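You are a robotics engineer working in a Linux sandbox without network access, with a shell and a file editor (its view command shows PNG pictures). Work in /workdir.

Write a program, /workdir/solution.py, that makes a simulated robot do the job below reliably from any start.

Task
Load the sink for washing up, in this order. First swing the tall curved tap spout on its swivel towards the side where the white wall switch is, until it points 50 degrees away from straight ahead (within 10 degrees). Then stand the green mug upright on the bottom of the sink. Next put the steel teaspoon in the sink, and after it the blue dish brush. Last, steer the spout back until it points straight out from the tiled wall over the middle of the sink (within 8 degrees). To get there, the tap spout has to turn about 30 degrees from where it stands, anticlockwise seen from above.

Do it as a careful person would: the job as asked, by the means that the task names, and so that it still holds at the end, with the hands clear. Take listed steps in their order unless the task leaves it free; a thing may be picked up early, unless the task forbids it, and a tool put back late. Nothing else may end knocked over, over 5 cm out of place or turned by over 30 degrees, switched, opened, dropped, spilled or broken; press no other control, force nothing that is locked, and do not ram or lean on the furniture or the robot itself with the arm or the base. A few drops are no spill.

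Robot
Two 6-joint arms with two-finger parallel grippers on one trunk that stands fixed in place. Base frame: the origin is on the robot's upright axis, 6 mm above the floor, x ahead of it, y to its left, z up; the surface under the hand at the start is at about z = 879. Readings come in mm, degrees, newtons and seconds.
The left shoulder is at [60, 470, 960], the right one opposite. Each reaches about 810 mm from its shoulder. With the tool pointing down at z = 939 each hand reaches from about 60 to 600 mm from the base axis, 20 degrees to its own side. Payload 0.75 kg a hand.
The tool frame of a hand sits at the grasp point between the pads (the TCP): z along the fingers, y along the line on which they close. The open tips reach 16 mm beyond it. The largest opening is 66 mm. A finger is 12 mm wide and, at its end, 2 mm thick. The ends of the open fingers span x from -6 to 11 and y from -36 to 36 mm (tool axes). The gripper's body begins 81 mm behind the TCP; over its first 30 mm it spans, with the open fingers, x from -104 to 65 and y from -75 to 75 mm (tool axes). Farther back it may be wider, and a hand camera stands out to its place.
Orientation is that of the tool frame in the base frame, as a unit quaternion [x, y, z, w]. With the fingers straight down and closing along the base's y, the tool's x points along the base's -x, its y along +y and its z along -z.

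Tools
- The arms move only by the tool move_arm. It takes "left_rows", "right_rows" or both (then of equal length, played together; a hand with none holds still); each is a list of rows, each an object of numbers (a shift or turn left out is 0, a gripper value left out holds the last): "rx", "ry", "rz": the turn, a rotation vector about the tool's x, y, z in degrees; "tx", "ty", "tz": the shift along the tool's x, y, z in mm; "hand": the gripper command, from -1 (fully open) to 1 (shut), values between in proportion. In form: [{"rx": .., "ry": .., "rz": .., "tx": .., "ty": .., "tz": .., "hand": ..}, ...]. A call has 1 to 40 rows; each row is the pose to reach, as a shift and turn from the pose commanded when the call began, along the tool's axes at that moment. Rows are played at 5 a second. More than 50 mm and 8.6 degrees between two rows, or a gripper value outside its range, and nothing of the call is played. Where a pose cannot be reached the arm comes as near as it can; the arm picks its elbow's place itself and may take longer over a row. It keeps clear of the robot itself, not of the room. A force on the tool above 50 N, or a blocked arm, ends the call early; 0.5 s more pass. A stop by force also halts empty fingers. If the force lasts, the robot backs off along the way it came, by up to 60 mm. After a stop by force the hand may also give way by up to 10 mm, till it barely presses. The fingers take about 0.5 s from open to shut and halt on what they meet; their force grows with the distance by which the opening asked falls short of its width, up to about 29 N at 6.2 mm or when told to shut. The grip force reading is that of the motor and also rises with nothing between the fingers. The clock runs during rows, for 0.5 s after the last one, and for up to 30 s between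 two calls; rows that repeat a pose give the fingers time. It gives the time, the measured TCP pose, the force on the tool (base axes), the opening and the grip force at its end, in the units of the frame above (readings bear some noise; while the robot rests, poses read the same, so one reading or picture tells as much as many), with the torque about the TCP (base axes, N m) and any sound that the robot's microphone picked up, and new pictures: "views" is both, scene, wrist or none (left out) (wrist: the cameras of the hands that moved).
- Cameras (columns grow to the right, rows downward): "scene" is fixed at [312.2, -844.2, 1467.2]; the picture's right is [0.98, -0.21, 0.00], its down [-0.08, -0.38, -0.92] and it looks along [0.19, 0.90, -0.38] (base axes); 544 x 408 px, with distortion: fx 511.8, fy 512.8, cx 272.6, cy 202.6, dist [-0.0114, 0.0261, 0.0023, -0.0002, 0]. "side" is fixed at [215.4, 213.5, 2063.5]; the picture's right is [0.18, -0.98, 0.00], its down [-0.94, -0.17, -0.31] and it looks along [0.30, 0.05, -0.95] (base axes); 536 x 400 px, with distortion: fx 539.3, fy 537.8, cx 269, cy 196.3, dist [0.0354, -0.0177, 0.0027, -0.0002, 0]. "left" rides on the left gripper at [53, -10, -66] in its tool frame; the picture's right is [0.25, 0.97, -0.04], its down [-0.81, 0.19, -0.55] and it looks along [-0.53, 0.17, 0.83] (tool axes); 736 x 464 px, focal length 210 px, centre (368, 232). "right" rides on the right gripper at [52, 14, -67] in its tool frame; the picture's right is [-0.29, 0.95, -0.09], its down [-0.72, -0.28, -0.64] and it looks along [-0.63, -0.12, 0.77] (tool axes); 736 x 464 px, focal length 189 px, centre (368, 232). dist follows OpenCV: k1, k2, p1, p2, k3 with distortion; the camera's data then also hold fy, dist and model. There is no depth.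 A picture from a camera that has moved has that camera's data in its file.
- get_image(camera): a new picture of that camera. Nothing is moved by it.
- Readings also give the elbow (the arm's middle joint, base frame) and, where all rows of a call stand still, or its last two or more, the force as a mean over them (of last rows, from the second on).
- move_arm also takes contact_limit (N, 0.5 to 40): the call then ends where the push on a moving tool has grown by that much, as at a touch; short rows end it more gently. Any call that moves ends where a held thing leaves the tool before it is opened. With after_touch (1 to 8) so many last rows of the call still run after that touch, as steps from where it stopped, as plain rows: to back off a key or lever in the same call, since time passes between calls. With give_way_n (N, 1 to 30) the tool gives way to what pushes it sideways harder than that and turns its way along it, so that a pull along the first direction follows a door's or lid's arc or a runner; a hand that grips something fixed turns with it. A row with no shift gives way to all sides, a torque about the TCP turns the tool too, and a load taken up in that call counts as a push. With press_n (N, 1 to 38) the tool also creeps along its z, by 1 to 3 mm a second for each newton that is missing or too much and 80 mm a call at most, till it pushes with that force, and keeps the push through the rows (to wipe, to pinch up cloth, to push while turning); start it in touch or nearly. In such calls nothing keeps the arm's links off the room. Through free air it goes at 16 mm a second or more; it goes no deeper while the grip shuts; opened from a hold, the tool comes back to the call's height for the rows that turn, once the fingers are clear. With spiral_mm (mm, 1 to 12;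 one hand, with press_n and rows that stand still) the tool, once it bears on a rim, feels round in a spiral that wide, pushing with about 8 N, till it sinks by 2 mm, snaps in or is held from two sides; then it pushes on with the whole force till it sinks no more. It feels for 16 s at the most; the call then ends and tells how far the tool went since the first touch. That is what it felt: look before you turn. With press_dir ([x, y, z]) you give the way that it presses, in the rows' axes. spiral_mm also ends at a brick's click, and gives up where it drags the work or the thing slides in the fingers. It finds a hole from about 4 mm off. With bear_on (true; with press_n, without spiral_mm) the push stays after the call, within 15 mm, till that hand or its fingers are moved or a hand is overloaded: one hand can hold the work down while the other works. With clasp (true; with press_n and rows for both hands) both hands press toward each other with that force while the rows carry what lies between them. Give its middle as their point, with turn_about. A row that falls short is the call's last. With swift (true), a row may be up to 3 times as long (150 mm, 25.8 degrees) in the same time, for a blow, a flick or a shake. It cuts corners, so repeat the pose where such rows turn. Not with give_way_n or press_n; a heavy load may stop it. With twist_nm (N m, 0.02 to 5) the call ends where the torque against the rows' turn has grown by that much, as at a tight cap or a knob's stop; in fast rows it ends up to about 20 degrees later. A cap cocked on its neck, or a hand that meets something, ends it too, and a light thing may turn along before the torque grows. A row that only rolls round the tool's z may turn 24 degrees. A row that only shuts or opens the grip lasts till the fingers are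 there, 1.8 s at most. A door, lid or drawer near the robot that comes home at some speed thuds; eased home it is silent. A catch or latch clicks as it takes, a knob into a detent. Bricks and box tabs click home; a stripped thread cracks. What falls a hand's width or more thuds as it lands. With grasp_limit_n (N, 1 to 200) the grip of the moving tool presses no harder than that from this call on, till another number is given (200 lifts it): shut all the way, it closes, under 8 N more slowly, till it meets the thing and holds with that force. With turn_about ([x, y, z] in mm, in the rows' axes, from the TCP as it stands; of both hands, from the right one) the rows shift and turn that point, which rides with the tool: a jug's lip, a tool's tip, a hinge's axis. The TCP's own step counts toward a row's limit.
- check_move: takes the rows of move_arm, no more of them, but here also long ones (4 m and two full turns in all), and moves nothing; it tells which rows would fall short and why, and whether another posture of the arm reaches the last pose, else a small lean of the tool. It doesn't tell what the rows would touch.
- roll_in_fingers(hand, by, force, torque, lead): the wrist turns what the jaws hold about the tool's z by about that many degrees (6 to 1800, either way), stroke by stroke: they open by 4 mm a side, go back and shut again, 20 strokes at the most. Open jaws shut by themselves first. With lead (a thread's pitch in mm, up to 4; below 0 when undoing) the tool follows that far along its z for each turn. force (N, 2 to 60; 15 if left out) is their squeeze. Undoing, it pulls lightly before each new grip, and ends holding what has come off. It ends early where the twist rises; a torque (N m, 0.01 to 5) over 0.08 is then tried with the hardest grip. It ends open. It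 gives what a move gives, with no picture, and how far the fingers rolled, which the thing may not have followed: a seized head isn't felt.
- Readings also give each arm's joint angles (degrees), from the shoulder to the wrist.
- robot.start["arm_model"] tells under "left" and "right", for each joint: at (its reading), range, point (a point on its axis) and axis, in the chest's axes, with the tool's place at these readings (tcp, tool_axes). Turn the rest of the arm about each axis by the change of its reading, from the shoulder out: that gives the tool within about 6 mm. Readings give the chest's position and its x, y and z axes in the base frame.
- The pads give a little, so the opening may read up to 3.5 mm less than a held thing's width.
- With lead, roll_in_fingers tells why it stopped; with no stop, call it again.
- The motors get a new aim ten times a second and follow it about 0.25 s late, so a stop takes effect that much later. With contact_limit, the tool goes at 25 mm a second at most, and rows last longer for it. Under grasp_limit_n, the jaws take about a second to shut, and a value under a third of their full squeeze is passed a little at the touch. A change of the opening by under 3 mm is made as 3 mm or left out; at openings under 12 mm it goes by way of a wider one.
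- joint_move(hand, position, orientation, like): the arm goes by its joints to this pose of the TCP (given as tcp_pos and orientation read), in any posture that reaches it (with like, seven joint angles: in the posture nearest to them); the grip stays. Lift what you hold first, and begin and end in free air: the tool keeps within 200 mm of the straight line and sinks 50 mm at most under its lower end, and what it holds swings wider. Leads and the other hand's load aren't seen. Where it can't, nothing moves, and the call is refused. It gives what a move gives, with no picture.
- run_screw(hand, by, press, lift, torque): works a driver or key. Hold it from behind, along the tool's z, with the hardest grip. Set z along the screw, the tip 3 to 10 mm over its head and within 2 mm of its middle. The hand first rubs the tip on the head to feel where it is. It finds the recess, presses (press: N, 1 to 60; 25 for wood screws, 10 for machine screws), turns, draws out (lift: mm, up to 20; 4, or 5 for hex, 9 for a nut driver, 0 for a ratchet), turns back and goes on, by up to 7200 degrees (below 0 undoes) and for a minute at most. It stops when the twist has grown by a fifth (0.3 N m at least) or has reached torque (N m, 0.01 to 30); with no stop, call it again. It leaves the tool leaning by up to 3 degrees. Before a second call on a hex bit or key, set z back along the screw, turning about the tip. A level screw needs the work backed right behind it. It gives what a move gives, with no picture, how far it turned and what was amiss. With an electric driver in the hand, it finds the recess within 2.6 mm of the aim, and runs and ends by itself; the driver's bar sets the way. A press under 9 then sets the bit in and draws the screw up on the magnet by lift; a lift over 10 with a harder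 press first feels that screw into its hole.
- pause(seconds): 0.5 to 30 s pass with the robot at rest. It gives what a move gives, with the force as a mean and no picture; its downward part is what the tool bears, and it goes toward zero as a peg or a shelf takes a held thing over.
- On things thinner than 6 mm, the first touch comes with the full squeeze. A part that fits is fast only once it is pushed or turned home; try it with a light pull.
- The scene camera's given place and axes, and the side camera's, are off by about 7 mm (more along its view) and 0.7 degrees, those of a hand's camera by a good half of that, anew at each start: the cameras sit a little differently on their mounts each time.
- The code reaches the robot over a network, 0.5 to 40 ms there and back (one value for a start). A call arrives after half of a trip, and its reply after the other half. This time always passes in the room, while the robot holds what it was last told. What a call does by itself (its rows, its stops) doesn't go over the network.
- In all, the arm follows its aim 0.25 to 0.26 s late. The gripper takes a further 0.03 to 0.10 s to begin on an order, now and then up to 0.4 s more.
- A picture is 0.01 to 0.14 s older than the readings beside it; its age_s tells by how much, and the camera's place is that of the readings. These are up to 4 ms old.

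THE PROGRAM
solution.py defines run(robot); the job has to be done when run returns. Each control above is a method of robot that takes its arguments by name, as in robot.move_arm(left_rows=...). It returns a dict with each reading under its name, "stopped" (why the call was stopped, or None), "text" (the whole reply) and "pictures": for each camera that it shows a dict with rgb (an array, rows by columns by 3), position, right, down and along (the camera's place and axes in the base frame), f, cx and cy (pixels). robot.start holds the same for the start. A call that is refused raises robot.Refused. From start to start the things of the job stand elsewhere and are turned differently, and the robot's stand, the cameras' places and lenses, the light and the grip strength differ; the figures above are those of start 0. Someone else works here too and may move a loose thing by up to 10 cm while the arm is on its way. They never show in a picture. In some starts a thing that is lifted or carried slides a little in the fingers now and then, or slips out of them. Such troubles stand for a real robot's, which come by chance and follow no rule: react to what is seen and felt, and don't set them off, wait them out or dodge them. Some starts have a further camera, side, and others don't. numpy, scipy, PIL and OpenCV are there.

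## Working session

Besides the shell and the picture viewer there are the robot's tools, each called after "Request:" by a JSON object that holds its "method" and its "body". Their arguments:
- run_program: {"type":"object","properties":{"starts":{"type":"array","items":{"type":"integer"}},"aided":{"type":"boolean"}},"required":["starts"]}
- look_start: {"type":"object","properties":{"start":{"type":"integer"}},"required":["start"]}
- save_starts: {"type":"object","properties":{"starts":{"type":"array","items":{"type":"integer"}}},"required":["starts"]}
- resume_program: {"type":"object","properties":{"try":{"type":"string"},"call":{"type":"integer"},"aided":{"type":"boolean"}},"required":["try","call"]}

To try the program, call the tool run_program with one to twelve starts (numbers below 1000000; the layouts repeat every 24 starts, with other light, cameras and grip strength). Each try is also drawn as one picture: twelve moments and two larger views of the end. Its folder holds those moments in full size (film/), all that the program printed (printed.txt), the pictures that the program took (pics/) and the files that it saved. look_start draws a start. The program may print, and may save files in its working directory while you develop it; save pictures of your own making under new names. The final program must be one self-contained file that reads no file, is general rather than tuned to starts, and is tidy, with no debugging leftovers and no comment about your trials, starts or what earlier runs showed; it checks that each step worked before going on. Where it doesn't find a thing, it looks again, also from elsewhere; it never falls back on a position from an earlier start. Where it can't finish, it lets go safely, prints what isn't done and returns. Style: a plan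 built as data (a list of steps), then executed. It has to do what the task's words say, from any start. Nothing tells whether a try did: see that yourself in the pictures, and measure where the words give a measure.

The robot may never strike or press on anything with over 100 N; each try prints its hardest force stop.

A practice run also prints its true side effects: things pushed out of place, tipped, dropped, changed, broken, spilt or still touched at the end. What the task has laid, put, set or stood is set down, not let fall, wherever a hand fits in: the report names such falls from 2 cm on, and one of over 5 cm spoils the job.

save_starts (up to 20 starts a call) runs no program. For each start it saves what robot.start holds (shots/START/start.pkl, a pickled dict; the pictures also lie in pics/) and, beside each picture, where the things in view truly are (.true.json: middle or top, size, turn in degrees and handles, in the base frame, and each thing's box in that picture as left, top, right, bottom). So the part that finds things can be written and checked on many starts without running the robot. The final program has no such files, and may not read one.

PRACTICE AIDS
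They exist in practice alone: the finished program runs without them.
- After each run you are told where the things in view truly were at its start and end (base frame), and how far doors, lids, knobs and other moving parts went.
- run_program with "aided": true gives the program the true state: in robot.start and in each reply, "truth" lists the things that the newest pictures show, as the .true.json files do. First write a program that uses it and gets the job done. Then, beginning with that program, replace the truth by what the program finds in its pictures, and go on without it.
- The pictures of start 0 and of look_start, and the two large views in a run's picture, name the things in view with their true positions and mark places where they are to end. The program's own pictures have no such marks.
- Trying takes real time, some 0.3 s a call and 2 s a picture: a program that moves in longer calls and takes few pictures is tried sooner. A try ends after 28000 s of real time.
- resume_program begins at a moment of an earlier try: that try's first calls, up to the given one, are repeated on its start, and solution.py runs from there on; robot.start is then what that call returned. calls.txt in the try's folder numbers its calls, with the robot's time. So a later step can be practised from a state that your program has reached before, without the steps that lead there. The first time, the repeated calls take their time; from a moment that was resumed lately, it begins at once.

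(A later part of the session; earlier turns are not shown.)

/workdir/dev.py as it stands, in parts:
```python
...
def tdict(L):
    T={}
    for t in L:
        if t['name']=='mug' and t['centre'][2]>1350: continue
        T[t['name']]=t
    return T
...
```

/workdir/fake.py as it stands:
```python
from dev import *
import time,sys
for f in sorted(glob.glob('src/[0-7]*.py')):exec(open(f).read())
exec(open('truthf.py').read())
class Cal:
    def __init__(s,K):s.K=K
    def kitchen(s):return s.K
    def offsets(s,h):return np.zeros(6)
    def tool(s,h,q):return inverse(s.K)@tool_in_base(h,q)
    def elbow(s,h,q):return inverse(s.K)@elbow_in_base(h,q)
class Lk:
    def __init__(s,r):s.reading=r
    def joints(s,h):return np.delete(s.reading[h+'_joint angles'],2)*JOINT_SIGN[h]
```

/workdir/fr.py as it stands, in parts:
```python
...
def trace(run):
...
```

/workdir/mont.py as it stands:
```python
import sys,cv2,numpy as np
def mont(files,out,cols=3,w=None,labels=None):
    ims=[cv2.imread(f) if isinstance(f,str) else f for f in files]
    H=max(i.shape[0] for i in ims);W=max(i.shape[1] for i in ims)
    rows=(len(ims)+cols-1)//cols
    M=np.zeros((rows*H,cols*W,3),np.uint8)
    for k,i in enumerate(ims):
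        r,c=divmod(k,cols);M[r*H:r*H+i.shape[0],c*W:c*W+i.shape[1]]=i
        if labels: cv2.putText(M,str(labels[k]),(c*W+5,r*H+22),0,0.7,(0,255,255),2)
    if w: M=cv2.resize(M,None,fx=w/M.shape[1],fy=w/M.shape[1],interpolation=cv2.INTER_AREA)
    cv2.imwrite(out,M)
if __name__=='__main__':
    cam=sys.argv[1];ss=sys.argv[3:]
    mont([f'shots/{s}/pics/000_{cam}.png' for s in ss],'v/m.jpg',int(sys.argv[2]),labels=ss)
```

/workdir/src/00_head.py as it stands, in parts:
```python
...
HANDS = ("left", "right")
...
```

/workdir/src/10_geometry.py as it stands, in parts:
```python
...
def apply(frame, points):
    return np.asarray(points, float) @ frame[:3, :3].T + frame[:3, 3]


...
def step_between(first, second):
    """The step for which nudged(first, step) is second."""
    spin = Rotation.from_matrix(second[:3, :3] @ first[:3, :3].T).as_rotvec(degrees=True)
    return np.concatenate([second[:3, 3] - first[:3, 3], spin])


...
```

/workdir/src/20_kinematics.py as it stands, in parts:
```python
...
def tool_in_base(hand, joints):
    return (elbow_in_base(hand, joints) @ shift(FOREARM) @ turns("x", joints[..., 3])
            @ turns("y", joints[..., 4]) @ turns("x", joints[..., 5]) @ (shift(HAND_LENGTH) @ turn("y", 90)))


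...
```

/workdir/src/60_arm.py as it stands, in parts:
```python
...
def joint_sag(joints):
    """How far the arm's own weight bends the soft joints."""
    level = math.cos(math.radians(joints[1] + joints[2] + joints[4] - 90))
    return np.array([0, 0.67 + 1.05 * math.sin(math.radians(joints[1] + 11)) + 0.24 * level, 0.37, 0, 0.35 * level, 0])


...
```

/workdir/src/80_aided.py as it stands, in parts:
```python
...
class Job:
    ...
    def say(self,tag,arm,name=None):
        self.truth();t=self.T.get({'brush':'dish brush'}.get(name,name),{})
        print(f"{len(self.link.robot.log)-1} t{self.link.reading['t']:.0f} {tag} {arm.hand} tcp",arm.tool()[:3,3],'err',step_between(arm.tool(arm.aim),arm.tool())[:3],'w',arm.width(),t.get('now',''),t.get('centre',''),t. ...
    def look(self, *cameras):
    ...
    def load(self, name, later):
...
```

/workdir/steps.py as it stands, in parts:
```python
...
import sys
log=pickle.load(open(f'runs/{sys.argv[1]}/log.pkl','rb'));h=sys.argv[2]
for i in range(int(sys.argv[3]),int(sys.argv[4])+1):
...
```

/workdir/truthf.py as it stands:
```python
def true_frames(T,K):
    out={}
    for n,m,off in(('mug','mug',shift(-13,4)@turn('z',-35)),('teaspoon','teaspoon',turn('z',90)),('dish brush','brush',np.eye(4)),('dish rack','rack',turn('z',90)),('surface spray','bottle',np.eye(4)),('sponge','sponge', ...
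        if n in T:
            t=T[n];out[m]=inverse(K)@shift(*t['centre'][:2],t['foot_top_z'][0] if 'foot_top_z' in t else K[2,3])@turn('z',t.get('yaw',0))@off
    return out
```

```bash
cd /workdir && cat > t.py <<'E'
from fake import *
np.set_printoptions(precision=2,suppress=True,linewidth=200,sign=' ',floatmode='fixed')
tr=pickle.load(open('runs/006_start14/trace.pkl','rb'));L=tr['left']
for a,b in zip(L,L[1:]):
    if 28<b[0]<70 or 84<b[0]<92:
        C=np.vstack([a[1][-1:],b[1]])
        print(b[0],len(C)-1,f"{b[3]['t']-a[3]['t']:.1f}",' | '.join(f'{b[2][j]:6.1f} dc{C[-1,j]-C[0,j]:6.2f} l{C[-1,j]-C[-2,j]:5.2f} dq{b[2][j]-a[2][j]:5.1f} e{b[2][j]-C[-1,j]:5.2f}' for j in(1,2,4)))
E
python t.py
```

```text
29 1 3.9  -26.9 dc  0.00 l 0.00 dq  0.0 e 0.44 |  110.1 dc  0.00 l 0.00 dq  0.0 e 0.29 |   96.8 dc  0.00 l 0.00 dq  0.0 e 0.02
30 10 2.6    7.3 dc 34.91 l 1.25 dq 34.2 e-0.27 |   85.9 dc-25.56 l-0.92 dq-24.2 e 1.66 |   85.7 dc-11.06 l-0.40 dq-11.1 e-0.02
32 1 1.0    7.3 dc  0.00 l 0.00 dq  0.0 e-0.27 |   85.8 dc  0.00 l 0.00 dq -0.1 e 1.56 |   85.6 dc  0.00 l 0.00 dq -0.1 e-0.12
33 9 2.3    9.8 dc  2.30 l 0.16 dq  2.5 e-0.08 |   94.9 dc 10.36 l 0.39 dq  9.1 e 0.30 |   73.9 dc-11.75 l-0.55 dq-11.7 e-0.07
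34 1 1.1    9.9 dc  0.00 l 0.00 dq  0.1 e 0.02 |   94.9 dc  0.00 l 0.00 dq  0.0 e 0.30 |   73.9 dc  0.00 l 0.00 dq  0.0 e-0.07
35 6 1.8    9.6 dc -2.84 l-0.08 dq -0.3 e 2.56 |   91.2 dc -4.40 l-0.30 dq -3.7 e 1.00 |   78.7 dc  5.02 l 0.38 dq  4.8 e-0.29
37 20 5.0   39.0 dc 31.38 l 1.11 dq 29.4 e 0.58 |   75.6 dc-15.48 l-0.49 dq-15.6 e 0.88 |   64.2 dc-15.09 l-0.63 dq-14.5 e 0.30
39 5 1.6   40.6 dc  1.50 l 0.17 dq  1.6 e 0.68 |   76.4 dc  1.55 l 0.06 dq  0.8 e 0.13 |   61.7 dc -2.12 l-0.23 dq -2.5 e-0.08
40 3 1.1   40.8 dc  0.38 l 0.09 dq  0.2 e 0.51 |   76.6 dc  0.13 l 0.03 dq  0.2 e 0.20 |   61.3 dc -0.51 l-0.13 dq -0.4 e 0.03
41 3 1.2   41.2 dc  0.38 l 0.10 dq  0.4 e 0.52 |   76.6 dc  0.12 l 0.03 dq  0.0 e 0.08 |   60.8 dc -0.51 l-0.13 dq -0.5 e 0.04
42 3 1.1   41.8 dc  0.39 l 0.10 dq  0.6 e 0.73 |   76.8 dc  0.11 l 0.03 dq  0.2 e 0.18 |   60.2 dc -0.50 l-0.13 dq -0.6 e-0.06
43 3 1.1   41.9 dc  0.40 l 0.10 dq  0.1 e 0.43 |   77.0 dc  0.10 l 0.02 dq  0.2 e 0.28 |   59.5 dc -0.50 l-0.12 dq -0.7 e-0.26
44 3 1.2   41.9 dc  0.40 l 0.10 dq  0.0 e 0.03 |   77.0 dc  0.09 l 0.02 dq  0.0 e 0.19 |   59.3 dc -0.49 l-0.12 dq -0.2 e 0.03
45 3 1.1   41.9 dc -2.40 l-0.15 dq  0.0 e 2.43 |   76.8 dc -0.56 l-0.14 dq -0.2 e 0.55 |   60.6 dc  1.26 l 0.19 dq  1.3 e 0.07
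46 1 0.9   41.9 dc  0.00 l 0.00 dq  0.0 e 2.43 |   76.5 dc  0.00 l 0.00 dq -0.3 e 0.25 |   60.8 dc  0.00 l 0.00 dq  0.2 e 0.27
47 9 2.3   37.0 dc -5.24 l-0.22 dq -4.9 e 2.77 |   73.8 dc -3.25 l-0.18 dq -2.7 e 0.80 |   68.6 dc  8.02 l 0.40 dq  7.8 e 0.05
48 1 1.0   36.9 dc  0.00 l 0.00 dq -0.1 e 2.67 |   73.6 dc  0.00 l 0.00 dq -0.2 e 0.60 |   68.7 dc  0.00 l 0.00 dq  0.1 e 0.15
50 8 2.5   18.0 dc-18.47 l-1.02 dq-18.9 e 2.25 |   68.8 dc -5.35 l-0.30 dq -4.8 e 1.15 |   90.7 dc 22.43 l 1.24 dq 22.0 e-0.28
52 11 2.8  -27.4 dc-43.99 l-1.70 dq-45.4 e 0.84 |  110.3 dc 42.64 l 1.11 dq 41.5 e 0.01 |   96.9 dc  6.06 l 0.81 dq  6.2 e-0.14
53 1 0.7  -27.5 dc  0.90 l 0.90 dq -0.1 e-0.16 |  110.4 dc -0.48 l-0.48 dq  0.1 e 0.59 |   96.9 dc -0.26 l-0.26 dq  0.0 e 0.12
56 1 2.6  -27.4 dc  0.00 l 0.00 dq  0.1 e-0.06 |  110.4 dc  0.00 l 0.00 dq  0.0 e 0.59 |   96.9 dc  0.00 l 0.00 dq  0.0 e 0.12
57 19 4.5   47.4 dc 73.91 l 1.37 dq 74.8 e 0.82 |   34.8 dc-74.96 l-1.39 dq-75.6 e-0.05 |   79.4 dc-17.99 l-0.33 dq-17.5 e 0.61
59 1 0.9   47.5 dc  0.00 l 0.00 dq  0.1 e 0.92 |   35.1 dc  0.00 l 0.00 dq  0.3 e 0.25 |   79.1 dc  0.00 l 0.00 dq -0.3 e 0.31
60 9 2.4   55.1 dc  7.96 l 0.45 dq  7.6 e 0.56 |   28.3 dc -6.66 l-0.45 dq -6.8 e 0.11 |   77.5 dc -1.79 l-0.02 dq -1.6 e 0.50
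61 3 1.1   55.1 dc -1.28 l-0.32 dq  0.0 e 1.85 |   31.2 dc  2.08 l 0.28 dq  2.9 e 0.93 |   75.8 dc -0.91 l-0.23 dq -1.7 e-0.29
62 3 1.1   55.1 dc -0.84 l-0.11 dq  0.0 e 2.68 |   31.5 dc  1.03 l 0.26 dq  0.3 e 0.19 |   75.6 dc -0.87 l-0.22 dq -0.2 e 0.38
63 3 1.1   55.1 dc -0.10 l-0.02 dq  0.0 e 2.78 |   31.5 dc  0.96 l 0.24 dq  0.0 e-0.76 |   75.3 dc -0.83 l-0.21 dq -0.3 e 0.92
64 3 1.2   55.1 dc  1.14 l 0.28 dq  0.0 e 1.64 |   30.5 dc -2.42 l-0.37 dq -1.0 e 0.66 |   76.0 dc  1.78 l 0.32 dq  0.7 e-0.17
65 1 0.9   55.1 dc  0.00 l 0.00 dq  0.0 e 1.64 |   29.9 dc  0.00 l 0.00 dq -0.6 e 0.06 |   76.5 dc  0.00 l 0.00 dq  0.5 e 0.33
66 5 1.5   55.9 dc  1.90 l 0.15 dq  0.8 e 0.54 |   25.2 dc -5.38 l-0.66 dq -4.7 e 0.74 |   80.4 dc  4.17 l 0.49 dq  3.9 e 0.07
68 19 4.7   36.0 dc-21.91 l-0.94 dq-19.9 e 2.56 |   50.5 dc 25.47 l 1.67 dq 25.3 e 0.57 |   96.8 dc 16.87 l 0.67 dq 16.4 e-0.40
69 18 4.2   24.2 dc -9.38 l 0.42 dq-11.8 e 0.14 |   81.6 dc 31.88 l 0.87 dq 31.1 e-0.21 |   96.7 dc -0.76 l-1.29 dq -0.1 e 0.26
85 9 2.3   56.1 dc  8.13 l 0.46 dq  9.1 e 1.05 |   26.8 dc -6.94 l-0.48 dq -8.6 e-0.41 |   78.1 dc -1.61 l-0.00 dq -1.0 e 0.69
86 3 1.4   56.1 dc -1.48 l-0.37 dq  0.0 e 2.53 |   28.4 dc  2.14 l 0.29 dq  1.6 e-0.95 |   77.6 dc -0.94 l-0.23 dq -0.5 e 1.13
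87 3 1.1   55.5 dc -0.69 l-0.04 dq -0.6 e 2.62 |   31.3 dc  1.08 l 0.27 dq  2.9 e 0.87 |   75.4 dc -0.89 l-0.22 dq -2.2 e-0.18
88 3 1.1   55.5 dc -0.12 l-0.03 dq  0.0 e 2.74 |   31.5 dc  0.99 l 0.25 dq  0.2 e 0.08 |   75.0 dc -0.85 l-0.21 dq -0.4 e 0.27
89 3 1.2   55.1 dc -0.08 l-0.02 dq -0.4 e 2.42 |   32.3 dc  0.92 l 0.23 dq  0.8 e-0.04 |   74.4 dc -0.81 l-0.20 dq -0.6 e 0.49
90 3 1.1   55.1 dc  0.94 l 0.23 dq  0.0 e 1.48 |   31.2 dc -2.37 l-0.35 dq -1.1 e 1.23 |   75.4 dc  1.76 l 0.31 dq  1.0 e-0.27
91 1 0.9   55.1 dc  0.00 l 0.00 dq  0.0 e 1.48 |   31.1 dc  0.00 l 0.00 dq -0.1 e 1.13 |   75.4 dc  0.00 l 0.00 dq  0.0 e-0.27
```

```bash
cd /workdir && cat > t.py <<'E'
from fake import *
np.set_printoptions(precision=2,suppress=True,linewidth=200,sign=' ',floatmode='fixed')
def tau(h,q,r):
    T=tool_in_base(h,q);J=np.stack([step_between(T,tool_in_base(h,q+0.01*np.eye(6)[j]))*100 for j in range(6)],1)
    J[:3]*=180/np.pi/1000
    return J.T@np.r_[r[h+'_force'],r[h+'_wrist_torque']]
img=np.full((800,1200,3),255,np.uint8)
for run,col in(('006_start14',(0,0,255)),('006_start5',(255,0,0)),('006_start3',(0,150,0))):
  tr=pickle.load(open(f'runs/{run}/trace.pkl','rb'));L=tr['left']
  E=np.array([b[2]-b[1][-1]-joint_sag(b[2]) for b in L]);Tq=np.array([tau('left',b[2],b[3]) for b in L])
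  for j in range(6):
    c=np.polyfit(Tq[:,j],E[:,j],1);print(run,j,c,np.std(E[:,j]-np.polyval(c,Tq[:,j])).round(2),Tq[:,j].min().round(2),Tq[:,j].max().round(2))
    for e,t in zip(E[:,j],Tq[:,j]):cv2.circle(img,(int(200+j%3*400+e*100),int(200+j//3*400-t*(50 if j<3 else 400))),2,col,-1)
    cv2.drawMarker(img,(200+j%3*400,200+j//3*400),(0,0,0),markerSize=200)
cv2.imwrite('v/a.png',img)
E
python t.py
```

```text
006_start14 0 [ 0.01 -0.10] 0.2 -2.79 3.66
006_start14 1 [-0.02 -0.16] 0.98 -4.96 5.34
006_start14 2 [ 0.07 -0.01] 0.67 -7.8 7.81
006_start14 3 [ 0.17  0.02] 0.18 -0.91 0.68
006_start14 4 [-0.00  0.03] 0.45 -7.46 7.04
006_start14 5 [ 2.71  0.02] 0.27 -0.07 0.25
006_start5 0 [ 0.01  0.04] 0.12 -2.97 2.39
006_start5 1 [ 0.06 -0.43] 0.97 -10.13 5.99
006_start5 2 [ 0.06  0.05] 0.64 -7.86 6.53
006_start5 3 [ 0.25  0.14] 0.18 -0.42 0.72
006_start5 4 [-0.01 -0.01] 0.49 -6.78 5.85
006_start5 5 [ 2.38  0.01] 0.27 -0.16 0.08
006_start3 0 [ 0.04 -0.02] 0.14 -5.24 4.35
006_start3 1 [ 0.22 -0.33] 0.8 -10.31 5.75
006_start3 2 [ 0.11 -0.08] 0.33 -9.23 7.75
006_start3 3 [ 0.15  0.09] 0.22 -0.72 0.89
006_start3 4 [ 0.03  0.06] 0.39 -5.48 6.04
006_start3 5 [ 1.10 -0.02] 0.29 -0.14 0.11
```

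View /workdir/v/a.png

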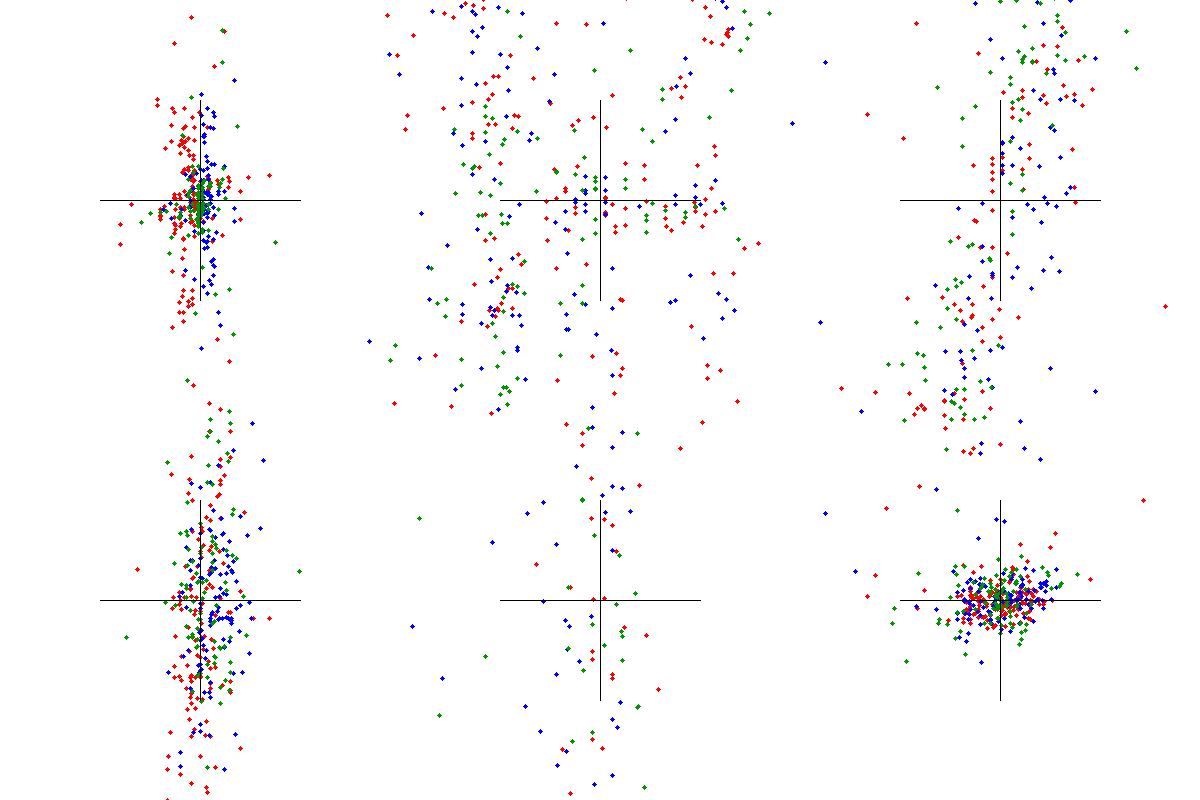

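```bash
cd /workdir && cat > solution.py <<'E'
import numpy as np
from scipy.spatial.transform import Rotation
def run(robot):
    r=robot.start
    h='left' if r['left_tcp_pos'][2]<r['right_tcp_pos'][2] else 'right'
    def go(tag,rows,**k):
        nonlocal r
        r=robot.move_arm(**{h+'_rows':rows},**k)
        sp=[t for t in r.get('truth',[]) if t['name']=='teaspoon']
        print(tag,r['t'],r[h+'_tcp_pos'],r[h+'_force'],r[h+'_gripper_width'],[(t['centre'],t['tilt']) for t in sp],[l for l in r['text'].split('\n') if not l.startswith(('t:','left','right','chest'))],[k for k in r if not k.startswith(('left','right','chest'))] if tag=='p1' else '')
    d=Rotation.from_quat(r[h+'_orientation']).inv().apply([0,0,-1])
    row=lambda v:dict(zip(('tx','ty','tz'),map(float,v)))
    robot.get_image(camera=h)
    go('down',[{'tz':10*i} for i in range(1,5)])
    go('p1',[{}]*5,press_n=3,press_dir=d.tolist())
    go('p2',[{}]*5,press_n=3,press_dir=d.tolist())
    go('p3',[{}]*10,press_n=3,press_dir=d.tolist())
    go('still',[{}]*3)
    go('p4',[{}]*5+[{'hand':1}],press_n=3,press_dir=d.tolist())
    go('still',[{}]*3)
    for i in range(4): go('up',[row(-d*5),row(-d*10)])
E
```

```text
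(no output)
```

Request:
{"method": "resume_program", "body": {"try": "006_start14", "call": 59, "aided": true}}

```text
start 14: the program ran to its end; ended at 115 s after 12 calls; force stops 0; side effects: none; picture: runs/007_start14/film.png
truly, at the start (base frame, mm): tap spout middle [700.0, 392.0, 1165.0], turned to 20.0 degrees (shut 0.0, open 60.0); mug middle [422.0, 711.0, 939.0], turned 22.0 degrees; sink bowl inside top [537.0, 406.0, 722.0], turned -85.0 degrees; teaspoon middle [549.0, 897.0, 896.0], turned -164.0 degrees; dish brush middle [590.0, 23.0, 912.0], turned -112.0 degrees; dishwasher program dial middle [291.0, -318.0, 774.0], turned to 0.0 degrees (shut 0.0, open 240.0)
truly, at the end (base frame, mm): tap spout middle [726.0, 361.0, 1165.0], turned to 50.6 degrees (shut 0.0, open 60.0); mug middle [571.0, 542.0, 769.0], turned 31.0 degrees; sink bowl inside top [537.0, 406.0, 722.0], turned -85.0 degrees; teaspoon middle [548.0, 897.0, 896.0], turned -167.0 degrees; dish brush middle [590.0, 23.0, 912.0], turned -112.0 degrees; sponge middle [443.0, 851.0, 909.0]; surface spray middle [657.0, 1149.0, 1027.0], turned -119.0 degrees; top sink counter drawer middle [416.0, 1081.0, 764.0], slid to 0.0 (shut 0.0, open 475.0); dishwasher program dial middle [291.0, -318.0, 774.0], turned to 0.0 degrees (shut 0.0, open 240.0); plug middle [761.0, 617.0, 909.0], turned -83.0 degrees
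truly, parts that move: tap spout turns from 0 (shut) to 60 (open) degrees: 20 at the start, 20 to 50.6 on the way, 50.6 at the end; dishwasher program dial turns from 0 (shut) to 240 (open) degrees: 0 at the start, 0 to 0 on the way, 0 at the end; tap lever turns from 0 (shut) to 40 (open) degrees: 0 at the start, 0 to 0 on the way, 0 at the end; top sink counter drawer slides from 0 (shut) to 475 (open) mm: 0 at the start, 0 to 0 on the way, 0 at the end
down 101.2 [541.5, 885.1, 940.9] [-26.8, -20.2, -5.0] 31.7 [([549.0, 897.0, 896.0], 0)] [] 
p1 102.7 [543.1, 886.4, 926.7] [11.1, 6.7, 6.4] 31.7 [([549.0, 897.0, 896.0], 0)] [] ['stopped', 'text', 't', 'truth', 'pictures']
p2 104.3 [544.0, 887.0, 915.3] [9.1, 5.1, 6.9] 31.7 [([549.0, 897.0, 896.0], 0)] [] 
p3 106.8 [544.3, 887.3, 914.9] [1.8, -1.3, 11.0] 32.2 [([549.0, 897.0, 896.0], 0)] [] 
still 107.9 [544.3, 887.3, 914.9] [0.5, -1.0, 10.1] 32.2 [([549.0, 897.0, 896.0], 0)] [] 
p4 109.8 [544.2, 888.3, 915.4] [11.7, 7.5, 8.9] 0.0 [([550.0, 898.0, 896.0], 0)] [] 
still 111.0 [544.2, 888.3, 915.4] [11.6, 8.7, 9.7] 0.0 [([550.0, 898.0, 896.0], 0)] [] 
up 111.9 [542.4, 886.4, 917.7] [-26.7, -21.1, -5.0] 0.0 [([548.0, 897.0, 896.0], 0)] [] 
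up 112.8 [542.5, 886.2, 926.2] [-28.6, -21.0, -5.4] 0.0 [([548.0, 897.0, 896.0], 0)] [] 
up 113.8 [542.1, 885.6, 935.2] [-27.2, -19.6, -5.6] 0.0 [([548.0, 897.0, 896.0], 0)] [] 
up 114.9 [542.0, 886.1, 947.0] [-27.7, -21.0, -6.9] 0.0 [([548.0, 897.0, 896.0], 0)] []
```

Request:
{"method": "resume_program", "body": {"try": "006_start12", "call": 90, "aided": true}}

```text
start 12: the program ran to its end; ended at 162 s after 12 calls; force stops 0; side effects: island teaspoon is still touched; picture: runs/008_start12/film.png
truly, at the start (base frame, mm): tap spout middle [779.0, -143.0, 1150.0], turned to 20.0 degrees (shut 0.0, open 60.0); mug middle [313.0, 191.0, 924.0], turned -62.0 degrees; sink bowl inside top [616.0, -136.0, 708.0], turned -83.0 degrees; teaspoon middle [443.0, 302.0, 882.0], turned -99.0 degrees; dish brush middle [536.0, -448.0, 898.0], turned 1.0 degrees; sponge middle [301.0, 339.0, 894.0]; surface spray trigger middle [660.0, 572.0, 1103.0], turned to -0.0 degrees (shut 0.0, open 20.0); surface spray middle [634.0, 546.0, 1013.0], turned -135.0 degrees; mug middle [640.0, 403.0, 1424.0], turned -85.0 degrees
truly, at the end (base frame, mm): tap spout middle [805.0, -173.0, 1150.0], turned to 49.0 degrees (shut 0.0, open 60.0); mug middle [701.0, -269.0, 754.0], turned -111.0 degrees; sink bowl inside top [616.0, -136.0, 708.0], turned -83.0 degrees; teaspoon middle [325.0, 68.0, 907.0], turned -9.0 degrees; dish brush middle [536.0, -448.0, 898.0], turned 1.0 degrees; sponge middle [301.0, 339.0, 894.0]; surface spray middle [634.0, 546.0, 1013.0], turned -135.0 degrees; surface spray trigger middle [660.0, 572.0, 1103.0], turned to -0.0 degrees (shut 0.0, open 20.0)
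truly, parts that move: tap spout turns from 0 (shut) to 60 (open) degrees: 20 at the start, 19.7 to 49 on the way, 49 at the end; surface spray trigger turns from 0 (shut) to 20 (open) degrees: -0 at the start, -0 to -0 on the way, -0 at the end; tap lever turns from 0 (shut) to 40 (open) degrees: 0 at the start, 0 to 0 on the way, 0 at the end; second sink counter drawer slides from 0 (shut) to 475 (open) mm: 0 at the start, 0 to 0 on the way, 0 at the end
down 148.4 [324.3, 56.9, 929.9] [3.1, 5.2, 6.6] 31.9 [([327.0, 70.0, 882.0], 0)] [] 
p1 149.9 [324.1, 57.4, 915.4] [2.9, 5.3, 7.2] 31.9 [([327.0, 70.0, 882.0], 0)] [] ['stopped', 'text', 't', 'truth', 'pictures']
p2 151.4 [323.9, 57.1, 900.9] [2.3, 5.9, 5.3] 31.9 [([327.0, 70.0, 882.0], 0)] [] 
p3 153.9 [324.7, 57.6, 896.1] [5.0, 10.3, 17.5] 32.0 [([327.0, 70.0, 882.0], 0)] [] 
still 155.1 [324.7, 57.6, 896.1] [5.2, 10.7, 16.4] 32.0 [([327.0, 70.0, 882.0], 0)] [] 
p4 157.3 [322.0, 58.9, 896.1] [0.5, 3.9, 9.1] 8.1 [([325.0, 71.0, 882.0], 0)] [] 
still 158.4 [322.2, 58.8, 896.0] [-10.8, -18.2, 3.1] 8.1 [([325.0, 71.0, 882.0], 0)] [] 
up 159.3 [322.3, 56.7, 896.9] [-13.0, -26.3, -4.4] 8.1 [([325.0, 69.0, 883.0], 0)] [] 
up 160.3 [321.9, 55.5, 902.9] [-11.3, -20.7, -5.7] 8.1 [([325.0, 68.0, 888.0], 1)] [] 
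up 161.2 [322.0, 55.8, 912.5] [-11.5, -20.9, -5.7] 8.1 [([325.0, 68.0, 898.0], 1)] [] 
up 162.1 [322.0, 55.7, 921.4] [-10.0, -19.5, -7.2] 8.1 [([325.0, 68.0, 907.0], 1)] []
```

```bash
cd /workdir && cp solution.py exp1.py && cat > solution.py <<'E'
def run(robot):
    robot.move_arm(right_rows=[{'rz':-7.5*i,'hand':-1} for i in range(1,13)])
    robot.get_image(camera='right')
    robot.move_arm(right_rows=[{'tz':8*i,'tx':6*i} for i in range(1,6)])
    robot.get_image(camera='right')
    robot.move_arm(right_rows=[{'tx':8*i} for i in range(1,6)])
    robot.get_image(camera='right')
E
```

```text
(no output)
```

Request:
{"method": "resume_program", "body": {"try": "006_start12", "call": 90, "aided": true}}

```text
start 12: the program ran to its end; ended at 153 s after 6 calls; force stops 0; side effects: none; picture: runs/009_start12/film.png
truly, at the start (base frame, mm): tap spout middle [779.0, -143.0, 1150.0], turned to 20.0 degrees (shut 0.0, open 60.0); mug middle [313.0, 191.0, 924.0], turned -62.0 degrees; sink bowl inside top [616.0, -136.0, 708.0], turned -83.0 degrees; teaspoon middle [443.0, 302.0, 882.0], turned -99.0 degrees; dish brush middle [536.0, -448.0, 898.0], turned 1.0 degrees; sponge middle [301.0, 339.0, 894.0]; surface spray trigger middle [660.0, 572.0, 1103.0], turned to -0.0 degrees (shut 0.0, open 20.0); surface spray middle [634.0, 546.0, 1013.0], turned -135.0 degrees; mug middle [640.0, 403.0, 1424.0], turned -85.0 degrees
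truly, at the end (base frame, mm): tap spout middle [805.0, -173.0, 1150.0], turned to 49.0 degrees (shut 0.0, open 60.0); mug middle [701.0, -269.0, 754.0], turned -111.0 degrees; sink bowl inside top [616.0, -136.0, 708.0], turned -83.0 degrees; teaspoon middle [327.0, 70.0, 882.0], turned -9.0 degrees; dish brush middle [536.0, -448.0, 898.0], turned 1.0 degrees; sponge middle [301.0, 339.0, 894.0]; surface spray middle [634.0, 546.0, 1013.0], turned -135.0 degrees; surface spray trigger middle [660.0, 572.0, 1103.0], turned to -0.0 degrees (shut 0.0, open 20.0); plug middle [823.0, 67.0, 894.0], turned -80.0 degrees
truly, parts that move: tap spout turns from 0 (shut) to 60 (open) degrees: 20 at the start, 20 to 49 on the way, 49 at the end; surface spray trigger turns from 0 (shut) to 20 (open) degrees: -0 at the start, -0 to -0 on the way, -0 at the end
```

```bash
cd /workdir && python - <<'E'
from dev import *
f=sorted(glob.glob('runs/009_start12/pics/*right.png'));print(f)
mont([cv2.resize(cv2.imread(x)[150:400,200:520],None,fx=2.3,fy=2.3,interpolation=cv2.INTER_CUBIC) for x in f[-4:]],'v/m.jpg',2)
E
```

```text
['runs/009_start12/pics/115_right.png', 'runs/009_start12/pics/117_right.png', 'runs/009_start12/pics/119_right.png']
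```

View /workdir/v/m.jpg

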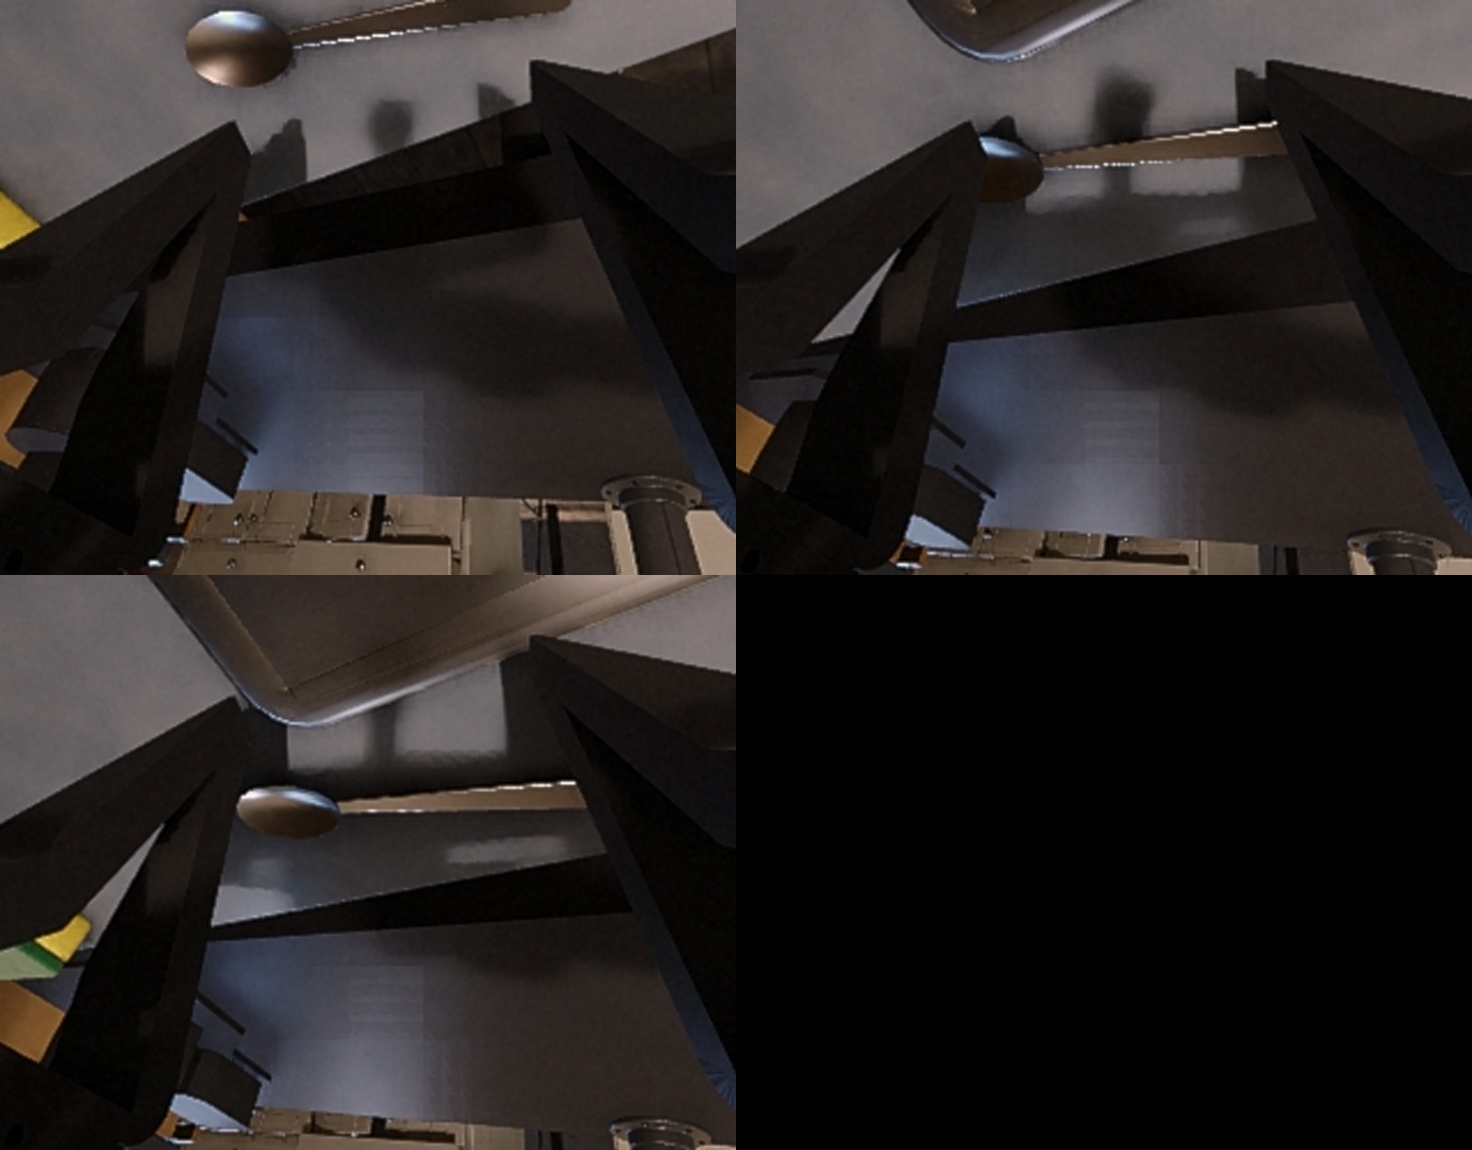

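```bash
cd /workdir && cat > inh.py <<'E'
from fake import *
log=pickle.load(open(f'runs/{sys.argv[1]}/log.pkl','rb'))
for i,(n,k,r) in enumerate(log):
    if n!='move_arm':continue
    h=[x for x in HANDS if x+'_rows' in k][0];T=tdict(r['truth'])
    if r[h+'_grasp_force']<8 or r[h+'_gripper_width']<0.3:continue
    for m in('mug','teaspoon','dish brush'):
        if m in T and m in sys.argv[2:] and norm(np.subtract(T[m]['centre'],r[h+'_tcp_pos']))<90:print(i,f"{r['t']:.0f}",m,np.subtract(T[m]['centre'],r[h+'_tcp_pos']),T[m]['tilt'],T[m]['foot_top_z'],r[h+'_gripper_width'],r[h+'_grasp_force'])
E
python inh.py 006_start21 mug; python inh.py 006_start12 mug;python inh.py 006_start14 "dish brush"; python inh.py 006_start1 teaspoon | head -8
```

```text
34 57 mug [-13.2  19.8 -30.3] 3 [873.0, 971.0] 6.6 32.7
35 59 mug [-10.2  22.4 -51.3] 1 [875.0, 970.0] 4.3 32.9
37 65 mug [ 10.5  20.7 -53. ] 1 [712.0, 807.0] 4.3 32.8
39 66 mug [ 10.5  20.4 -52.1] 1 [705.0, 798.0] 4.3 32.8
40 67 mug [ 11.3  21.1 -51.7] 0 [705.0, 798.0] 4.3 33.2
41 68 mug [ 11.9  20.2 -51.6] 1 [705.0, 799.0] 4.3 33.1
42 70 mug [ 11.5  21.  -51.5] 0 [705.0, 798.0] 4.3 33.2
34 66 mug [ 37.2 -24.4 -36.3] 3 [876.0, 975.0] 9.0 33.4
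35 68 mug [ 40.7 -15.2 -40.5] 10 [877.0, 991.0] 5.9 32.7
37 76 mug [  6.4 -43.5 -39.7] 10 [719.0, 833.0] 5.9 33.5
39 77 mug [  6.7 -44.1 -39.4] 10 [704.0, 819.0] 5.9 33.3
40 78 mug [  7.2 -43.9 -39.9] 10 [701.0, 816.0] 5.9 33.1
41 79 mug [  7.3 -44.2 -39.6] 11 [699.0, 815.0] 5.9 32.6
42 80 mug [  8.1 -43.5 -39.5] 11 [699.0, 816.0] 5.9 33.3
43 82 mug [  8.3 -43.4 -39.4] 11 [699.0, 815.0] 5.9 32.7
184 275 dish brush [ -2.8 -26.7  -7.1] 5 [890.0, 934.0] 22.1 32.9
185 276 dish brush [ -3.  -27.1  -7.1] 5 [914.0, 960.0] 22.1 32.8
187 286 dish brush [ 21.6 -15.  -15.6] 40 [930.0, 1035.0] 21.8 31.9
188 293 dish brush [-11.4  27.4 -10.6] 6 [741.0, 793.0] 21.8 31.8
190 294 dish brush [-10.4  26.7 -11.1] 7 [725.0, 778.0] 21.8 32.2
191 296 dish brush [-10.5  26.9 -11.1] 7 [720.0, 773.0] 21.8 32.1
192 297 dish brush [-11.3  26.9 -11.1] 7 [719.0, 770.0] 21.8 31.6
193 298 dish brush [-10.2  27.2 -10.4] 8 [719.0, 766.0] 21.6 31.4
194 299 dish brush [-10.9  27.3 -10.1] 8 [719.0, 766.0] 21.6 31.3
195 300 dish brush [-10.3  26.8 -10.3] 9 [719.0, 766.0] 21.6 31.3
196 301 dish brush [-10.5  27.  -10.3] 9 [719.0, 766.0] 21.6 31.3
119 184 teaspoon [  0.3  11.9 -15.7] 0 [885.0, 892.0] 8.1 33.0
120 186 teaspoon [  0.   12.7 -15.7] 1 [907.0, 915.0] 8.1 33.5
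122 191 teaspoon [ 12.1   1.5 -15.6] 2 [931.0, 940.0] 8.1 33.4
123 196 teaspoon [ -1.5  -6.4 -17.1] 1 [908.0, 916.0] 8.1 32.3
124 197 teaspoon [ -1.2  -6.5 -17.3] 0 [913.0, 921.0] 8.1 32.5
126 198 teaspoon [ -1.   -6.6 -17.6] 0 [899.0, 906.0] 8.1 33.0
127 199 teaspoon [ -1.2  -5.9 -16.7] 0 [896.0, 903.0] 8.1 33.2
128 200 teaspoon [ -1.1  -6.4 -17.3] 0 [890.0, 898.0] 8.1 32.7
```

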